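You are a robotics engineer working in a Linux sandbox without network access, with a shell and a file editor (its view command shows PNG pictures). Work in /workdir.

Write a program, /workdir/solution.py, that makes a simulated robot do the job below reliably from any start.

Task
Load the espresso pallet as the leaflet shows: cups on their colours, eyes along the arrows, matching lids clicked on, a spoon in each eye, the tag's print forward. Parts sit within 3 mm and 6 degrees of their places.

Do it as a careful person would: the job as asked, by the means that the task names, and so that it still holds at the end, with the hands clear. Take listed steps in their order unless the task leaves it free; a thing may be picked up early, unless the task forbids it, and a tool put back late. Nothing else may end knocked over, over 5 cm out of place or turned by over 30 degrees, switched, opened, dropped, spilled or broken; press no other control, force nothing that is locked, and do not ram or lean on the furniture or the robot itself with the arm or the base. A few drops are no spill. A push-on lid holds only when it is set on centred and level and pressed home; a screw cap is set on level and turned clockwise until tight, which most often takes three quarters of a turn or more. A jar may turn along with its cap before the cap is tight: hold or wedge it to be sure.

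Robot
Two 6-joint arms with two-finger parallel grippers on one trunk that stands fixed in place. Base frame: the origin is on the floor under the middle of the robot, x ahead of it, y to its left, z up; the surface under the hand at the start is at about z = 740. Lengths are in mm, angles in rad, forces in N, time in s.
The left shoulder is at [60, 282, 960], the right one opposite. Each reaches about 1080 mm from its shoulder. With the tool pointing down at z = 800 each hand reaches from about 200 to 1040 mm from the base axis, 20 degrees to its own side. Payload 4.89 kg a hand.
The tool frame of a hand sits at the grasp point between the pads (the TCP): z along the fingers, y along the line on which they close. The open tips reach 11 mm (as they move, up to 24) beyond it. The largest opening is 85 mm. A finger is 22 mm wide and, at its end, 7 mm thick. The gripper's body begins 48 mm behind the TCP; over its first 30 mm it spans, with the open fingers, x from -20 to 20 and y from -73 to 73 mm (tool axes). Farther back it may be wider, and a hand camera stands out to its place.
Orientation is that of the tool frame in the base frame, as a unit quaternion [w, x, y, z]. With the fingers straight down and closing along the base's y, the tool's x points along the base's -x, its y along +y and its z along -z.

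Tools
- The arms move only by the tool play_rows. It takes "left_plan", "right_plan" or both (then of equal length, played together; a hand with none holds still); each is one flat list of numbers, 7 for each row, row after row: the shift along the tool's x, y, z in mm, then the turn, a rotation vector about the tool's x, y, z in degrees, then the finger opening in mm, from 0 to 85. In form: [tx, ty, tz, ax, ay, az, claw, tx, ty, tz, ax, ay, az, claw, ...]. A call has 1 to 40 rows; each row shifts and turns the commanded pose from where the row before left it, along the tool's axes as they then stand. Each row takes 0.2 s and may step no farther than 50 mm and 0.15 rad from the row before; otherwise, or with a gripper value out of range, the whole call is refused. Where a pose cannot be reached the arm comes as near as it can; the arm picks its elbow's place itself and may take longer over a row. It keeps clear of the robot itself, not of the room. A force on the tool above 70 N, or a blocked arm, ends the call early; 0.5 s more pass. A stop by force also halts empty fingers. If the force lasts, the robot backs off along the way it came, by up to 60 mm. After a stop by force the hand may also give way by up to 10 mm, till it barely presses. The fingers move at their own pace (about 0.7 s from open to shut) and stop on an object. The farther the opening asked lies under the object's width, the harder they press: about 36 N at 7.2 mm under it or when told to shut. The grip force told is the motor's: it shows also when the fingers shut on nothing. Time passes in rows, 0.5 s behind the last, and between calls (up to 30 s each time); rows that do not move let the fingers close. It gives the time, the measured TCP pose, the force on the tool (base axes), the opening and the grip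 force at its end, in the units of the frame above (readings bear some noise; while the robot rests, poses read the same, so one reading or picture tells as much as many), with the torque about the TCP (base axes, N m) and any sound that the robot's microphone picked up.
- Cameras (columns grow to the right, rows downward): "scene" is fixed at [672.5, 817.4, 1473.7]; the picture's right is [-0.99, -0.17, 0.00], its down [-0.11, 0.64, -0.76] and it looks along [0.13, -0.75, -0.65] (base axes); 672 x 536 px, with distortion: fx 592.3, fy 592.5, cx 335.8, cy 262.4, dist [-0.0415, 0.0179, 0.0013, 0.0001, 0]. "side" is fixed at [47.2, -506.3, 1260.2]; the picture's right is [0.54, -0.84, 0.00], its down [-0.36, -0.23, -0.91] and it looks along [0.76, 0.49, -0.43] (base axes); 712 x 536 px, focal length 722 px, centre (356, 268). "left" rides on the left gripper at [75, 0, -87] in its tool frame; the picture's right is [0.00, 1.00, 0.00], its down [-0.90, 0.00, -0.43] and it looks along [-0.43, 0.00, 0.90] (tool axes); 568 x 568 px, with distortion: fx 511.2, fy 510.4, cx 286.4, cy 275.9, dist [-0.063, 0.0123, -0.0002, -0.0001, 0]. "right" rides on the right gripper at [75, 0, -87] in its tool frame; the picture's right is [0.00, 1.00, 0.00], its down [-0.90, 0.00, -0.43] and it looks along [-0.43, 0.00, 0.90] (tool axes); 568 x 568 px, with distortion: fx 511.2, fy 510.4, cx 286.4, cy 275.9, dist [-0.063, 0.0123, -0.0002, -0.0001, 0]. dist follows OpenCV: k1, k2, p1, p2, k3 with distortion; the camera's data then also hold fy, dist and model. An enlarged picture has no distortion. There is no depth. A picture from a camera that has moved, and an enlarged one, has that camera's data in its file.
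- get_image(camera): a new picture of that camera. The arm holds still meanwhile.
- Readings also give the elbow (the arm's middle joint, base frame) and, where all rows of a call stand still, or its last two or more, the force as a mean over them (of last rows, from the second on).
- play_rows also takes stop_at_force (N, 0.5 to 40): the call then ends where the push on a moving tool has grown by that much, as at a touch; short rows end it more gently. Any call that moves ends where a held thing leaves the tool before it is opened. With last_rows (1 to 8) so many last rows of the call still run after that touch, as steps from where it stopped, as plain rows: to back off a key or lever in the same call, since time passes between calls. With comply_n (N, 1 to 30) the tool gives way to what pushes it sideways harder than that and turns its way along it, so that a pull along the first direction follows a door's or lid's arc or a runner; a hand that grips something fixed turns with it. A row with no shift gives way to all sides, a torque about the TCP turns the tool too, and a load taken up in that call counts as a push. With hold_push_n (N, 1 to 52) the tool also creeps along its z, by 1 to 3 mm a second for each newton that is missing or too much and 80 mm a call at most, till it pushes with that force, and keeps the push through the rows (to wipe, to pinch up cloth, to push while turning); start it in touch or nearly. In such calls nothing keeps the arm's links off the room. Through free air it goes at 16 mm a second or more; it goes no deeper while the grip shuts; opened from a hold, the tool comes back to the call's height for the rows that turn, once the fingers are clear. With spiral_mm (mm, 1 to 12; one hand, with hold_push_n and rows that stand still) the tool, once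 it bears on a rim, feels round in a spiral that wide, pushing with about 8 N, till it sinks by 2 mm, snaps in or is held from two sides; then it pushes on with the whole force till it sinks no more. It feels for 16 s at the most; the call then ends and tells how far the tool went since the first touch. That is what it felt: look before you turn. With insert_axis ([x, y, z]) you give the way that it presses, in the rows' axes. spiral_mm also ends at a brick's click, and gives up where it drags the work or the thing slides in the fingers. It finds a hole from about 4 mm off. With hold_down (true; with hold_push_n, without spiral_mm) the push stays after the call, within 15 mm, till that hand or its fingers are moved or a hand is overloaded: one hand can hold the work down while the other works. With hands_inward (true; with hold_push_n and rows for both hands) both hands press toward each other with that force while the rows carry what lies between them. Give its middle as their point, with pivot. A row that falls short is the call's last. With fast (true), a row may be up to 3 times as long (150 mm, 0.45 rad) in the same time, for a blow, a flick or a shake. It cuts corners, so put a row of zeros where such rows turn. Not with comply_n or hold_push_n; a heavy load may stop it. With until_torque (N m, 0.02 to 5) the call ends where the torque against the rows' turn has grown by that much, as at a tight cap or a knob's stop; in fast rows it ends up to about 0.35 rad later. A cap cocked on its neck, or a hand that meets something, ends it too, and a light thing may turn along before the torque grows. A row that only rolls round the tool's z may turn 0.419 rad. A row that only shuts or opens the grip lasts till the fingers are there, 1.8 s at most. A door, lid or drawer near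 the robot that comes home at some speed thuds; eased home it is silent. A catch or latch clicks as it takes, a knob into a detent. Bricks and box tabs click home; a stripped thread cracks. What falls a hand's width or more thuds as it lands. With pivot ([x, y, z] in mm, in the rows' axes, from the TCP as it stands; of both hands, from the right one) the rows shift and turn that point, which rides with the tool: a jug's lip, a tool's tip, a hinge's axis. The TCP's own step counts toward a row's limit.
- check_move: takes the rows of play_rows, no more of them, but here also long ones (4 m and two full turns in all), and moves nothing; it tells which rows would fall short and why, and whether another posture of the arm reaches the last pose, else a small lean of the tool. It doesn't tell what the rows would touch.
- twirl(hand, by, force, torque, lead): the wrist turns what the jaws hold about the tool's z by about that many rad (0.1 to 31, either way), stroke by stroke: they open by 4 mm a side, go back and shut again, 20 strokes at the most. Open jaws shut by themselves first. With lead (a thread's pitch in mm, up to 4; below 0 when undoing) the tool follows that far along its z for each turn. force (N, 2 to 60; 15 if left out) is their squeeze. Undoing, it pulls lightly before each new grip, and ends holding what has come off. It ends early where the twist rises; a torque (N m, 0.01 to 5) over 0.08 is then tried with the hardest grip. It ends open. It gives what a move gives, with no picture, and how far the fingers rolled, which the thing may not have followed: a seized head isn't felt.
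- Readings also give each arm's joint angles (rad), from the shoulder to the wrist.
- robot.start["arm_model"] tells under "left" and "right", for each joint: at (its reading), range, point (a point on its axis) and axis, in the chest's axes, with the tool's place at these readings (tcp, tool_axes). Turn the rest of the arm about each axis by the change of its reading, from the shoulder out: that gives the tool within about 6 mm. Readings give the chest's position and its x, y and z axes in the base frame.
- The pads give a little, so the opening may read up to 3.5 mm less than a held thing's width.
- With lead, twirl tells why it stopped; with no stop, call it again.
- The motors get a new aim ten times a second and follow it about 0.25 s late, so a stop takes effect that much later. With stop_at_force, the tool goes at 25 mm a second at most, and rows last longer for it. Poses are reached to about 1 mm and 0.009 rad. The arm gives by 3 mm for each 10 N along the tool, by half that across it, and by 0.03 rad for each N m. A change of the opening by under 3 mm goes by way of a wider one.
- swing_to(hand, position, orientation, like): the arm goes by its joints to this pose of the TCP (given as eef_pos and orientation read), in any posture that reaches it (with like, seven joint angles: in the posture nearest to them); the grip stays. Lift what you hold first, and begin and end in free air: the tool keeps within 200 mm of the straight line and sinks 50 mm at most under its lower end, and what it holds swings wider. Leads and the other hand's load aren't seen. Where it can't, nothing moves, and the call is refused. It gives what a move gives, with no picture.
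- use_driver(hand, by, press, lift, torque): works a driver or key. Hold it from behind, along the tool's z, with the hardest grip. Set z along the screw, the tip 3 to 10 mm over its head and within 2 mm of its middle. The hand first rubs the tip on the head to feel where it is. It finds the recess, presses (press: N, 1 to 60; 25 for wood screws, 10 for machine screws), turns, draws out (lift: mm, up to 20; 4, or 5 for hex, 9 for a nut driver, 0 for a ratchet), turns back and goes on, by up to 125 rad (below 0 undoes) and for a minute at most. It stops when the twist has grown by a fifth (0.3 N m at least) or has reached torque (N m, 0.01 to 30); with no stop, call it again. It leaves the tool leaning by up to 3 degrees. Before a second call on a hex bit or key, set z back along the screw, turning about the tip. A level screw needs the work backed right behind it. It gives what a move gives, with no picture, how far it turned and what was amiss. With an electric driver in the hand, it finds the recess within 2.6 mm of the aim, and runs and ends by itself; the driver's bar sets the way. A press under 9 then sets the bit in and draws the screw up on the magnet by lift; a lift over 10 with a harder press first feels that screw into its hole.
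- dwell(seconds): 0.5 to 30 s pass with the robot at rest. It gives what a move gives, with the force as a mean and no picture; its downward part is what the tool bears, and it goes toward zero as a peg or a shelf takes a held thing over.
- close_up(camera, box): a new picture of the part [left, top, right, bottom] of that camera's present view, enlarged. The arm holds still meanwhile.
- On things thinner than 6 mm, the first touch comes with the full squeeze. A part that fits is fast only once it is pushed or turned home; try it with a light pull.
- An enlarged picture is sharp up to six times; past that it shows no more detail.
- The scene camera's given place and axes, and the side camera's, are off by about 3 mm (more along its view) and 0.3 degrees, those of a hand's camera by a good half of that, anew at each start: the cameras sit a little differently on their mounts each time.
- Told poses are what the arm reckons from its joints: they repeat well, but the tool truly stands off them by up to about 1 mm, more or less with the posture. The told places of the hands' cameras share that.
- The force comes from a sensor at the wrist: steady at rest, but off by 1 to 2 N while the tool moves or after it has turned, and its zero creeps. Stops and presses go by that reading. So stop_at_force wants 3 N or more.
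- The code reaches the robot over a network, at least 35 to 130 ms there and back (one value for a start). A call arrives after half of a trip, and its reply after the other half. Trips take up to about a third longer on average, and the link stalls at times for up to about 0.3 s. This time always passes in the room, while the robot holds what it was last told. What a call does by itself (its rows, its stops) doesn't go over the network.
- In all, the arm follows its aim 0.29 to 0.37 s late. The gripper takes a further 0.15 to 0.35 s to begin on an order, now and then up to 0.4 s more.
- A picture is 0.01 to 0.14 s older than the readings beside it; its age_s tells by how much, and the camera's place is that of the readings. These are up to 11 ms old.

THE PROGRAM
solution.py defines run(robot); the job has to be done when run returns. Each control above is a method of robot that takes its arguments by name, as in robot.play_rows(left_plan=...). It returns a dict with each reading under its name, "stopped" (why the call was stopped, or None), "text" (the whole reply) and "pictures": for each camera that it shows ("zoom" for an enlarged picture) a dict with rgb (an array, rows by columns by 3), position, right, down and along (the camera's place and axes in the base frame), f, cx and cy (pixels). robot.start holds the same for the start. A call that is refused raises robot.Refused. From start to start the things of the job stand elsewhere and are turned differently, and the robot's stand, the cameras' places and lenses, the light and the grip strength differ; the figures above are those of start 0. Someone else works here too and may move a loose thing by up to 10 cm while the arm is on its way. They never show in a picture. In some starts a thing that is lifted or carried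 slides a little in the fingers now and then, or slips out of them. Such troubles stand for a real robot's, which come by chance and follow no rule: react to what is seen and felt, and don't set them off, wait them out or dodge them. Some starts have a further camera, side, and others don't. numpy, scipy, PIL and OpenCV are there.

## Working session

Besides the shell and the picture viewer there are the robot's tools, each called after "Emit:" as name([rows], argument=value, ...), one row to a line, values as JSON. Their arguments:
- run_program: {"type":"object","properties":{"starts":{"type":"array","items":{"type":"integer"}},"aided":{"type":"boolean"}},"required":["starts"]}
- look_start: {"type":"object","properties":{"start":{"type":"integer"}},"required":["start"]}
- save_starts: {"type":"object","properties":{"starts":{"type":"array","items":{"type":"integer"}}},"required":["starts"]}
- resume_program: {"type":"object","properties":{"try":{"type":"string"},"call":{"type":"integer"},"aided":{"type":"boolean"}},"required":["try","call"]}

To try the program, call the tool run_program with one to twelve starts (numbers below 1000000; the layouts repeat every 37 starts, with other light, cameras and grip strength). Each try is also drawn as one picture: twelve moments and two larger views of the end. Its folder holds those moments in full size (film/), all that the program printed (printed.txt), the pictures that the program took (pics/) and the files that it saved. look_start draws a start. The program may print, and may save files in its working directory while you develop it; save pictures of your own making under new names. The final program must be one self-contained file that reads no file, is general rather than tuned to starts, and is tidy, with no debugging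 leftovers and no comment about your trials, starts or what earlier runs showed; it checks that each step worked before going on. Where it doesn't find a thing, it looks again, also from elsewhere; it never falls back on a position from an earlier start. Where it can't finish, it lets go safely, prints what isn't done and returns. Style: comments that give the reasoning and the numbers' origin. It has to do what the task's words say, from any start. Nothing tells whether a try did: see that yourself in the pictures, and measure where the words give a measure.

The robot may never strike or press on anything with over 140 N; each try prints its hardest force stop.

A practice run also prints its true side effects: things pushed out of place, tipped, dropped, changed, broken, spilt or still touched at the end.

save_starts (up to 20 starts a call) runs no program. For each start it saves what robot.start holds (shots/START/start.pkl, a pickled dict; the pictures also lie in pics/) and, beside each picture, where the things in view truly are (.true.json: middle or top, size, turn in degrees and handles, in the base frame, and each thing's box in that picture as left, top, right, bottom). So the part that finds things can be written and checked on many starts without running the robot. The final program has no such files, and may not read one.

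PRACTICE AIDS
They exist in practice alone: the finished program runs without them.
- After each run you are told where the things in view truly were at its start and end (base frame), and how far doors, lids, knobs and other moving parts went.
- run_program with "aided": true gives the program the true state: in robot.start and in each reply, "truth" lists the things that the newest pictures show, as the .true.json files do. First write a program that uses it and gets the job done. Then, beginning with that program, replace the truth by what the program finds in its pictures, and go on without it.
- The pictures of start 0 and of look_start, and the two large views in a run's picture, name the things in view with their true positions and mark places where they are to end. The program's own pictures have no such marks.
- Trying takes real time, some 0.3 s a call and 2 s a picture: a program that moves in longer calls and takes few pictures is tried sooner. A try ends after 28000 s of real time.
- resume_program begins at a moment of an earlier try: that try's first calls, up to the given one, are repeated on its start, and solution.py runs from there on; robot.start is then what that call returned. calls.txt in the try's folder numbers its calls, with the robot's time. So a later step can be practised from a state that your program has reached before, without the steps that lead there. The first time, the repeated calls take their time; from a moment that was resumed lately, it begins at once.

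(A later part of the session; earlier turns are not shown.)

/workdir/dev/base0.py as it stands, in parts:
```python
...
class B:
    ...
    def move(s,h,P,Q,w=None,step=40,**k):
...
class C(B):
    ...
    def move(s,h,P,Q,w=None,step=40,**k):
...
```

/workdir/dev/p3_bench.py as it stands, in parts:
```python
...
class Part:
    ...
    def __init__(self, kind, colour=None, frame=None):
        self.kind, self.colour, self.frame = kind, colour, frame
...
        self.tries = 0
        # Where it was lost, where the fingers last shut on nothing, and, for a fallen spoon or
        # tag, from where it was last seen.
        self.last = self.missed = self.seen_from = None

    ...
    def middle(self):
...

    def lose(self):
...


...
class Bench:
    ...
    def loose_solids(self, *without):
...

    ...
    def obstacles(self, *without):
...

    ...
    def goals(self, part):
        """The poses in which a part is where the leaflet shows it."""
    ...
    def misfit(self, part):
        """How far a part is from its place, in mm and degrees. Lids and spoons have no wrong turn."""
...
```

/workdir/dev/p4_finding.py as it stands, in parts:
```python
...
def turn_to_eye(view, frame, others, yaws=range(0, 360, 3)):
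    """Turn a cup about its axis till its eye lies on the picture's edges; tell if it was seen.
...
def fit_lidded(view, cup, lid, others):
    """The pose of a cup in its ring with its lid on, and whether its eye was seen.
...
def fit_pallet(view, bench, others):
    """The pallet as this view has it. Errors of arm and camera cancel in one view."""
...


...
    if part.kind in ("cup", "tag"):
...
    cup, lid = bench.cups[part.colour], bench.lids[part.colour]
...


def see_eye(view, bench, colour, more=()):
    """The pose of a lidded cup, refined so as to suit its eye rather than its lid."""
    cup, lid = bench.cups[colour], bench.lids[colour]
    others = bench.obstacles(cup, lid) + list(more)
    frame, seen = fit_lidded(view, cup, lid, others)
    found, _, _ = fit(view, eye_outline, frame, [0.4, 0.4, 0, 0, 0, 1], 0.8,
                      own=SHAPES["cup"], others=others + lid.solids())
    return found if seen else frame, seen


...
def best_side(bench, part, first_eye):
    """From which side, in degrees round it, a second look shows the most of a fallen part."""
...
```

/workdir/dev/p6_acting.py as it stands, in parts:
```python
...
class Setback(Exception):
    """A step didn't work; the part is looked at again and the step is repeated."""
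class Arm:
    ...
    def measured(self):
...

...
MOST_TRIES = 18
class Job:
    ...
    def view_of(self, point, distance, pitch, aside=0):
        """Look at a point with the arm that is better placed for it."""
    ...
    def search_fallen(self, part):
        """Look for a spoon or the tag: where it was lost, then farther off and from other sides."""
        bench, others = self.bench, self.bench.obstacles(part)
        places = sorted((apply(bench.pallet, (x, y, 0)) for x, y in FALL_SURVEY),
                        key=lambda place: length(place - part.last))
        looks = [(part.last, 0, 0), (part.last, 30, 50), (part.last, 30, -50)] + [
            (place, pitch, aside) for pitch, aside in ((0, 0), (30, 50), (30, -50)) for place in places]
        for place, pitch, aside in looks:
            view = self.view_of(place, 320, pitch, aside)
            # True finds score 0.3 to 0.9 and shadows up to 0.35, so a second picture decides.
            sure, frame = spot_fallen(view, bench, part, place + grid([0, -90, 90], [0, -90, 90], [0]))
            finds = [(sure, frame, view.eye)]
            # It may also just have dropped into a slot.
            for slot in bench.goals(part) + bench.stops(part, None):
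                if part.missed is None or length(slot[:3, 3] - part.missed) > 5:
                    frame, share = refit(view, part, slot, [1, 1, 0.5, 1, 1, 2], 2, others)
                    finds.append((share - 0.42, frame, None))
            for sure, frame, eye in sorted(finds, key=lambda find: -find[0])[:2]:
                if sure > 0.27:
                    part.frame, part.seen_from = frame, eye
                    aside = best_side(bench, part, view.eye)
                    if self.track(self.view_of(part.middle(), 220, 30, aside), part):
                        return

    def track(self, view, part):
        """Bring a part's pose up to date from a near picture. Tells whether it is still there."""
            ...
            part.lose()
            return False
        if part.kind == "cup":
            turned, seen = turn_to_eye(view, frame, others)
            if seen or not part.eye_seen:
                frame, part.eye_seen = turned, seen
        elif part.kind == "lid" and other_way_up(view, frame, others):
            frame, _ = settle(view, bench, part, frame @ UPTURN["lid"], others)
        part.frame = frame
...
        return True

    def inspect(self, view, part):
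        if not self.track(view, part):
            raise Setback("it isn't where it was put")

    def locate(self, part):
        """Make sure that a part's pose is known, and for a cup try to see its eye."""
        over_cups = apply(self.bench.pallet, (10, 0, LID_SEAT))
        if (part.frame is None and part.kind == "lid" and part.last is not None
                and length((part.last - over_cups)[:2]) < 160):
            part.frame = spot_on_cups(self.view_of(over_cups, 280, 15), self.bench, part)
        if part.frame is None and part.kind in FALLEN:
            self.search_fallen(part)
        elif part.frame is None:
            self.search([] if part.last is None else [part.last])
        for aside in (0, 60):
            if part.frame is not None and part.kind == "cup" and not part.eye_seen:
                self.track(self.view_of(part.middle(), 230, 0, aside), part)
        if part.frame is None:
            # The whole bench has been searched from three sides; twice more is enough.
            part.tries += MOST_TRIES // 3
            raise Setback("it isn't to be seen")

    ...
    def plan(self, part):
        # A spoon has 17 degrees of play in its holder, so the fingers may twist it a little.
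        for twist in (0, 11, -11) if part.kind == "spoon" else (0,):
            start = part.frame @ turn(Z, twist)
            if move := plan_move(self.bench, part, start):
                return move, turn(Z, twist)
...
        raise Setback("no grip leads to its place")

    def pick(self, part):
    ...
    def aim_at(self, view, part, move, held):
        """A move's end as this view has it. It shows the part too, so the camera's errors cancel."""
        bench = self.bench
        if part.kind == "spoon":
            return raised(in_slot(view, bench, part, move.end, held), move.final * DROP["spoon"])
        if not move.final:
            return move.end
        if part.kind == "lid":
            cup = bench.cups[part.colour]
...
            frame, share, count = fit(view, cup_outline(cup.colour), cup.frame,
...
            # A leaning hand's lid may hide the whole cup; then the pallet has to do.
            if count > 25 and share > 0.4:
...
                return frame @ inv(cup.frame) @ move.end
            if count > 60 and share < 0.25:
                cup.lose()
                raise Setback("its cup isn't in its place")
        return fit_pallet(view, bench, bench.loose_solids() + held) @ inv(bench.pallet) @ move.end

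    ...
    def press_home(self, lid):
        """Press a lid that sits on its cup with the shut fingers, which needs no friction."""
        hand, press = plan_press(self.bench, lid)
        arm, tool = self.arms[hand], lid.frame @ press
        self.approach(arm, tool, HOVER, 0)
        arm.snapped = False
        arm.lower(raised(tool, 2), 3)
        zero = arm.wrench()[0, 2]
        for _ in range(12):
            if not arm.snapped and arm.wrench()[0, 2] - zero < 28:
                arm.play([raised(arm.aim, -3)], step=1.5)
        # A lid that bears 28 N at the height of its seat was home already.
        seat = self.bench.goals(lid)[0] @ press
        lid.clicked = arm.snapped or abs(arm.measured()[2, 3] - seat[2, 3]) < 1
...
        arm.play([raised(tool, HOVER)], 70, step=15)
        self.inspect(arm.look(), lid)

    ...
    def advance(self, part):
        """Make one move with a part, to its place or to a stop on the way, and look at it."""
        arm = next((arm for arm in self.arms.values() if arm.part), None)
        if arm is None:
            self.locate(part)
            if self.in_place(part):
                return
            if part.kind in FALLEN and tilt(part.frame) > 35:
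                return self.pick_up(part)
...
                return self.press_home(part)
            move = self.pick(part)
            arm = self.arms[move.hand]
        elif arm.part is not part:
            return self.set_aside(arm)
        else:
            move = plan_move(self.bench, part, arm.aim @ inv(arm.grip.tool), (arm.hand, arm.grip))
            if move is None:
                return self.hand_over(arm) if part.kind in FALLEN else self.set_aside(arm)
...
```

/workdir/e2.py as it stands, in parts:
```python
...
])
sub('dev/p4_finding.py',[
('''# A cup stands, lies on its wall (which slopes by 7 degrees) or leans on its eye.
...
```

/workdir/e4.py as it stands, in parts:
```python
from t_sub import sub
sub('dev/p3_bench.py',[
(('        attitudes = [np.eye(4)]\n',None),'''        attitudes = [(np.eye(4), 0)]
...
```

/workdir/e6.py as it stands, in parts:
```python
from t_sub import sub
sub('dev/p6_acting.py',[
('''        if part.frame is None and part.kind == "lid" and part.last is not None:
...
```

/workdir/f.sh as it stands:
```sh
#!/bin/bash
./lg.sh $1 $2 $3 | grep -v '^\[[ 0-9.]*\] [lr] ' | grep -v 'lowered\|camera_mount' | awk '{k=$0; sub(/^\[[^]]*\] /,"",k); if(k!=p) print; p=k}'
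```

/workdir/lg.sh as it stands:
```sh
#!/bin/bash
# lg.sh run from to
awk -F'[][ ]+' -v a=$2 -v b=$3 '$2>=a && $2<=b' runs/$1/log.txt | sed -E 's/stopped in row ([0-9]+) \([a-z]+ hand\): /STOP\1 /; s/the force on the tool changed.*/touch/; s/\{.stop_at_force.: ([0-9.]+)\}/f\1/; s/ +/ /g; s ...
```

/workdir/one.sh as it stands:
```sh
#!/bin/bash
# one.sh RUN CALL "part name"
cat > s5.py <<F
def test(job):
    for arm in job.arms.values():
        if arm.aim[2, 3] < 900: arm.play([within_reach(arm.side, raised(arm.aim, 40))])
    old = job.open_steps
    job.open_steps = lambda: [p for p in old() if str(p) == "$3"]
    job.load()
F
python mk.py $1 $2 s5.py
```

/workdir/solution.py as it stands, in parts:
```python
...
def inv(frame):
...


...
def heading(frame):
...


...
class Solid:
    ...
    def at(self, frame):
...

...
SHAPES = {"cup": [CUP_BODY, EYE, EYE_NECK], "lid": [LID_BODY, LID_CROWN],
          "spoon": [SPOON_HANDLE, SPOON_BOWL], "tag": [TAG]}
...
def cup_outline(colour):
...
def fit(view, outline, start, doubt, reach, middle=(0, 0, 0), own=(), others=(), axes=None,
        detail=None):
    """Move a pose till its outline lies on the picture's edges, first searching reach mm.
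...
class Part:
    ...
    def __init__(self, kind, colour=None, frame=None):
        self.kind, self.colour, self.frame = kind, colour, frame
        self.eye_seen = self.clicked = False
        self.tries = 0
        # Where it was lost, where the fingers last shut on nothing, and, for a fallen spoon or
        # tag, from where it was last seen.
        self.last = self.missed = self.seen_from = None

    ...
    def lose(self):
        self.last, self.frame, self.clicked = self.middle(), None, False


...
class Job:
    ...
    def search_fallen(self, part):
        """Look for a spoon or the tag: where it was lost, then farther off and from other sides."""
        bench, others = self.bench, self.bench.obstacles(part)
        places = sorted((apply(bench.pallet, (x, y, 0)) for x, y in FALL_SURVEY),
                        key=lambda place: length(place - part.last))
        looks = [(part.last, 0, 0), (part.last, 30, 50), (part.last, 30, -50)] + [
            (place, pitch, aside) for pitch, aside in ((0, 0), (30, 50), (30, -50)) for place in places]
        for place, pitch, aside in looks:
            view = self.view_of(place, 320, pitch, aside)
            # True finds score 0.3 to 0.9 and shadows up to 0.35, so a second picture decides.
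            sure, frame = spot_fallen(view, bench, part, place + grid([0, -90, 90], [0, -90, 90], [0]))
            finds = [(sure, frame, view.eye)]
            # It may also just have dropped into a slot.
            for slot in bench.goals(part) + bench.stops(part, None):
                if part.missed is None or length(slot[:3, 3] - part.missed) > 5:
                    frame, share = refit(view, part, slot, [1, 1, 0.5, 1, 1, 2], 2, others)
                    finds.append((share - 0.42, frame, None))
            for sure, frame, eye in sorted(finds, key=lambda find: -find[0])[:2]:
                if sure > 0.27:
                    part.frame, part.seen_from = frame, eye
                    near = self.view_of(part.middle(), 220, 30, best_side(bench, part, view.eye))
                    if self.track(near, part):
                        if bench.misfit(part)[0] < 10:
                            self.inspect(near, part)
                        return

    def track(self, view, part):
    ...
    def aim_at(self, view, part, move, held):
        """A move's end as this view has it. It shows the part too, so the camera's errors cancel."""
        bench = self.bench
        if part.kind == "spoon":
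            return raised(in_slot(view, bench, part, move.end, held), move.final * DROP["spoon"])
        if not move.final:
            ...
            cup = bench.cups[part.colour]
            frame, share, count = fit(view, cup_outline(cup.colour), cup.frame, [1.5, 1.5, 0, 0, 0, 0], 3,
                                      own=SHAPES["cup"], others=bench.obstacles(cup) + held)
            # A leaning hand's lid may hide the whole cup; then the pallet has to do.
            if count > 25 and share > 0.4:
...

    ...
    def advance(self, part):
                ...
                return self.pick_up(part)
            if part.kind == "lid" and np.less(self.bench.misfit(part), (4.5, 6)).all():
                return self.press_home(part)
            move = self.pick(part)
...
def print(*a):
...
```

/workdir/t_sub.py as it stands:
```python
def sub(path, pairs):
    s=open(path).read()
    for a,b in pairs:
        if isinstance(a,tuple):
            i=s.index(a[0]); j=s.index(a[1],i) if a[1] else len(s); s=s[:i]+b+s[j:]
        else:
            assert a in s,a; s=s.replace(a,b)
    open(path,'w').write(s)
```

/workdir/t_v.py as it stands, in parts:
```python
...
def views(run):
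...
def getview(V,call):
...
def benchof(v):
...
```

```bash
cd /workdir && export OMP_NUM_THREADS=1 OPENBLAS_NUM_THREADS=1 && cat > e7.py <<'E'
from t_sub import sub
sub('dev/p6_acting.py',[
('''                    near = self.view_of(part.middle(), 220, 30, best_side(bench, part, view.eye))
                    if self.track(near, part):
                        if bench.misfit(part)[0] < 10:
                            self.inspect(near, part)
                        return
''','''                    aside = best_side(bench, part, view.eye)
                    if self.track(self.view_of(part.middle(), 220, 30, aside), part):
                        return
'''),
(('''        part.frame = frame
        return True
''','    def locate('),'''        part.frame = frame
        if bench.misfit(part)[0] < 10 and (part.clicked or part.kind != "lid"):
            part.frame = seat_error(view, bench, part) @ frame
        return True

    def inspect(self, view, part):
        if not self.track(view, part):
            raise Setback("it isn't where it was put")

'''),
('''        raise Setback("no grip leads to its place")
''','''        # Only a nearer picture can change this, so a few more tries are enough.
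        part.tries += MOST_TRIES // 6
        self.track(self.view_of(part.middle(), 230, 10), part)
        raise Setback("no grip leads to its place")
'''),
('''            if count > 25 and share > 0.4:
                return frame @ inv(cup.frame) @ move.end
''','''            if count > 25 and share > 0.4:
                turned, seen = turn_to_eye(view, frame, others, range(-30, 31, 3))
                if seen and abs(heading(inv(bench.goals(cup)[0]) @ turned)) > 5:
                    cup.frame = turned
                    raise Setback("its cup has been turned")
                return frame @ inv(cup.frame) @ move.end
'''),
('''            frame, share, count = fit(view, cup_outline(cup.colour), cup.frame, [1.5, 1.5, 0, 0, 0, 0], 3,
                                      own=SHAPES["cup"], others=bench.obstacles(cup) + held)
''','''            others = bench.obstacles(cup) + held
            frame, share, count = fit(view, cup_outline(cup.colour), cup.frame,
                                      [1.5, 1.5, 0, 0, 0, 0], 3, own=SHAPES["cup"], others=others)
'''),
('''            if part.kind == "lid" and np.less(self.bench.misfit(part), (4.5, 6)).all():
''','''            on_cup = part.kind == "lid" and np.less(self.bench.misfit(part), (5.5, 6)).all()
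            if on_cup and not part.pressed:
'''),
('''        lid.clicked = arm.snapped or abs(arm.measured()[2, 3] - seat[2, 3]) < 1
''','''        lid.clicked = arm.snapped or abs(arm.measured()[2, 3] - seat[2, 3]) < 1
        lid.pressed = True
'''),
])
sub('dev/p3_bench.py',[
('self.eye_seen = self.clicked = False\n','self.eye_seen = self.pressed = self.clicked = False\n'),
('self.last, self.frame, self.clicked = self.middle(), None, False','self.last, self.frame = self.middle(), None\n        self.pressed = self.clicked = False'),
])
sub('dev/p4_finding.py',[
('''def see_eye(''','''def seat_error(view, bench, part):
    """What takes a view's errors out of a placed part's pose: it is measured against its seat."""
    if part.kind in ("cup", "tag"):
        return bench.pallet @ inv(fit_pallet(view, bench, bench.loose_solids()))
    cup, lid = bench.cups[part.colour], bench.lids[part.colour]
    return cup.frame @ inv(fit_lidded(view, cup, lid, bench.obstacles(cup, lid))[0])


def see_eye('''),
])
E
python e7.py && cat > t_eye.py <<'E'
from t_v import *
import re
res=[]
for r in sorted(glob.glob('runs/02[134]_*')):
    run=os.path.basename(r); V=views(run)
    for l in open(r+'/log.txt'):
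        m=re.match(r'\[ *(\d+) .*\] goal (\w+) lid shift .* yaw (\S+)',l)
        if not m or int(m[1]) not in V: continue
        view,v=getview(V,int(m[1])); b=benchof(v); cup=b.cups[m[2]]
        held=[s.at(view.tool@inv(v['held'][1][0])) for s in SHAPES['lid']]; others=b.obstacles(cup)+held
        frame,share,count=fit(view,cup_outline(cup.colour),cup.frame,[1.5,1.5,0,0,0,0],3,own=SHAPES['cup'],others=others)
        if count>25 and share>.4:
            t,seen=turn_to_eye(view,frame,others,range(-30,31,3))
            res.append((seen,heading(inv(b.goals(cup)[0])@t),float(m[3]),run,m[1]))
print(len(res),sum(r[0] for r in res)); print([r for r in res if r[0] and abs(r[1])>3.2])
E
python t_eye.py; ./one.sh 024_start117 172 "yellow lid"; sed -i 's/if str(p) == "yellow lid"/if p.colour == "yellow" and p.kind != "spoon"/' solution.py
```

```text
149 123
[]
2515 solution.py
```

Emit:
resume_program(try="024_start117", call=172, aided=true)

```text
start 117: the program ran to its end; ended at 423 s after 25 calls; force stops 0; side effects: none; picture: runs/029_start117/film.png
truly, at the start (base frame, mm): espresso cup middle [956.0, 438.0, 771.0], turned 97.0 degrees; tasting spoon middle [765.0, -115.0, 787.0], turned -90.0 degrees; espresso cup middle [923.0, 261.0, 779.0], turned -126.0 degrees; tasting spoon middle [765.0, -165.0, 787.0], turned -90.0 degrees; espresso cup middle [685.0, 268.0, 771.0], turned -98.0 degrees; tasting spoon middle [765.0, -215.0, 787.0], turned -90.0 degrees; espresso cup middle [660.0, 52.0, 771.0], turned -136.0 degrees; tasting spoon middle [765.0, -265.0, 787.0], turned -90.0 degrees; batch tag middle [750.0, 235.0, 766.0], turned -90.0 degrees; espresso lid middle [850.0, -135.0, 755.0], turned 88.0 degrees; espresso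 lid middle [778.0, -386.0, 747.0], turned -115.0 degrees; espresso lid middle [841.0, -245.0, 755.0], turned -159.0 degrees; espresso lid middle [677.0, -242.0, 747.0], turned 40.0 degrees
truly, at the end (base frame, mm): espresso cup middle [921.0, 67.0, 799.0], turned 90.0 degrees; tasting spoon middle [765.0, -115.0, 787.0], turned -90.0 degrees; espresso cup middle [920.0, -38.0, 799.0], turned -90.0 degrees; tasting spoon middle [765.0, -165.0, 787.0], turned -90.0 degrees; espresso cup middle [831.0, 68.0, 799.0], turned 90.0 degrees; tasting spoon middle [765.0, -215.0, 787.0], turned -90.0 degrees; espresso cup middle [830.0, -39.0, 799.0], turned -99.0 degrees; tasting spoon middle [765.0, -265.0, 787.0], turned -90.0 degrees; batch tag middle [750.0, 235.0, 766.0], turned -90.0 degrees; espresso lid middle [921.0, 59.0, 829.0], turned 102.0 degrees; espresso lid middle [920.0, -29.0, 829.0], turned -3.0 degrees; espresso lid middle [831.0, 59.0, 829.0], turned -129.0 degrees; espresso lid middle [807.0, -124.0, 755.0], turned -138.0 degrees
[7] yellow lid: it lies otherwise than it seemed
[10] yellow lid: no grip leads to its place
[22] FAILED the yellow lid can't be brought to its place
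calls 25 t 422.5 cpu 30
```

```bash
cd /workdir && ./f.sh 029_start117 0 300 | cut -c1-130 | grep -v "goal\|hold"
```

```text
[0 0.0] mounts [array([0., 0., 0.]), array([0., 0., 0.])]
[1 357.8] LOAD yellow lid
[5 363.7] searched; missing []
[5 363.7] PLAN yellow lid right final [831.1 -30.9 822. ] h-30.0 T0.0 lean 40/40 cost 0.8
[7 372.7] track yellow lid True [808.3 -123.6 762. ] h-0.1 T180.0 share 1.00 | err [1.3 0.4 0. ] yaw 137.9 trueT 180 misfit 
[7 372.7] PRINT yellow lid: it lies otherwise than it seemed; trying again
[10 384.8] track yellow lid True [808.9 -123.1 762. ] h-0.1 T180.0 share 0.95 | err [1.9 0.9 0. ] yaw 137.9 trueT 180 misfit 
[10 384.8] PRINT yellow lid: no grip leads to its place; trying again
[13 392.5] track yellow lid True [808.9 -123.2 762. ] h-0.1 T180.0 share 0.95 | err [1.9 0.8 0. ] yaw 137.9 trueT 180 misfit 
[13 392.5] PRINT yellow lid: no grip leads to its place; trying again
[16 400.1] track yellow lid True [809. -123.2 762. ] h-0.1 T180.0 share 0.95 | err [2. 0.8 0. ] yaw 137.9 trueT 180 misfit 
[16 400.1] PRINT yellow lid: no grip leads to its place; trying again
[19 407.7] track yellow lid True [809. -123.2 762. ] h-0.1 T180.0 share 0.95 | err [2. 0.8 0. ] yaw 137.9 trueT 180 misfit 
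[19 407.7] PRINT yellow lid: no grip leads to its place; trying again
[22 415.6] track yellow lid True [808.9 -123.1 762. ] h-0.1 T180.0 share 0.95 | err [1.9 0.9 0. ] yaw 137.9 trueT 180 misfit 
[22 415.6] PRINT yellow lid: no grip leads to its place; trying again
[22 415.6] PRINT FAILED the yellow lid can't be brought to its place
```

```bash
cd /workdir && ls && ls dev runs | head -80 && wc -l dev/*.py && cat build.sh bd.sh
```

```text
__pycache__
bd.sh
build.sh
built.py
dev
dev_bak1
e1.py
e2.py
e3.py
e4.py
e5.py
e6.py
e7.py
f.sh
lg.sh
mk.py
o1.txt
o2.txt
one.sh
pics
runs
s1.py
s2.py
s2a.py
s2b.py
s3.py
s4.py
s5.py
shots
solution.py
start0
t_114.py
t_125.py
t_a.py
t_b.py
t_ba.py
t_bc.py
t_bl.py
t_c.py
t_d.py
t_dot.py
t_drop.py
t_e.py
t_env.py
t_ev.py
t_eye.py
t_f.py
t_fall.py
t_fall2.py
t_fs.py
t_geo.py
t_h.py
t_hue.py
t_i.py
t_k.py
t_lay.py
t_lib.py
t_list.py
t_list2.py
t_m1.py
t_mc.py
t_mnt.py
t_mont.py
t_p.py
t_p20.py
t_pic.py
t_pk.py
t_r.py
t_r2.py
t_res.py
t_s.py
t_slide.py
t_sp.py
t_sp2.py
t_sub.py
t_syaw.py
t_tag.py
t_tag2.py
t_tag3.py
t_tip.py
t_tip2.py
t_v.py
t_w.py
t_why.py
v
dev:
base0.py
debug.py
drops.py
p1_geometry.py
p2_vision.py
p3_bench.py
p4_finding.py
p5_planning.py
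p6_acting.py

runs:
003_start0
004_start0
005_start0
006_start0
007_start12
007_start16
007_start20
007_start3
007_start36
007_start43
007_start51
007_start7
007_start9
008_start22
009_start1
009_start2
009_start22
010_start37
010_start38
010_start40
010_start42
010_start44
010_start45
010_start48
010_start54
011_start54
012_start48
013_start38
014_start38
015_start45
016_start48
017_start48
018_start48
019_start45
020_start104
020_start78
020_start79
020_start83
020_start84
020_start87
020_start89
020_start92
020_start93
020_start94
020_start95
020_start97
021_start100
021_start101
021_start102
021_start103
021_start105
021_start106
021_start107
021_start87
021_start92
021_start93
021_start98
021_start99
022_start93
023_start102
023_start108
023_start109
023_start110
023_start111
023_start112
023_start113
023_start114
023_start116
    98 dev/base0.py
   124 dev/debug.py
    24 dev/drops.py
   248 dev/p1_geometry.py
   373 dev/p2_vision.py
   166 dev/p3_bench.py
   444 dev/p4_finding.py
   448 dev/p5_planning.py
   712 dev/p6_acting.py
  2637 total
#!/bin/bash
cd /workdir; cat dev/p[0-9]_*.py > solution.py; [ "$1" = final ] || cat dev/debug.py >> solution.py; python -m py_compile solution.py && wc -l solution.py
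#!/bin/bash
# bd.sh seed count kinds
./build.sh; cat dev/drops.py >> solution.py; echo "DROP_SEED, DROP_COUNT, DROP_KINDS = $1, $2, '$3'.split()" >> solution.py; python -m py_compile solution.py
```

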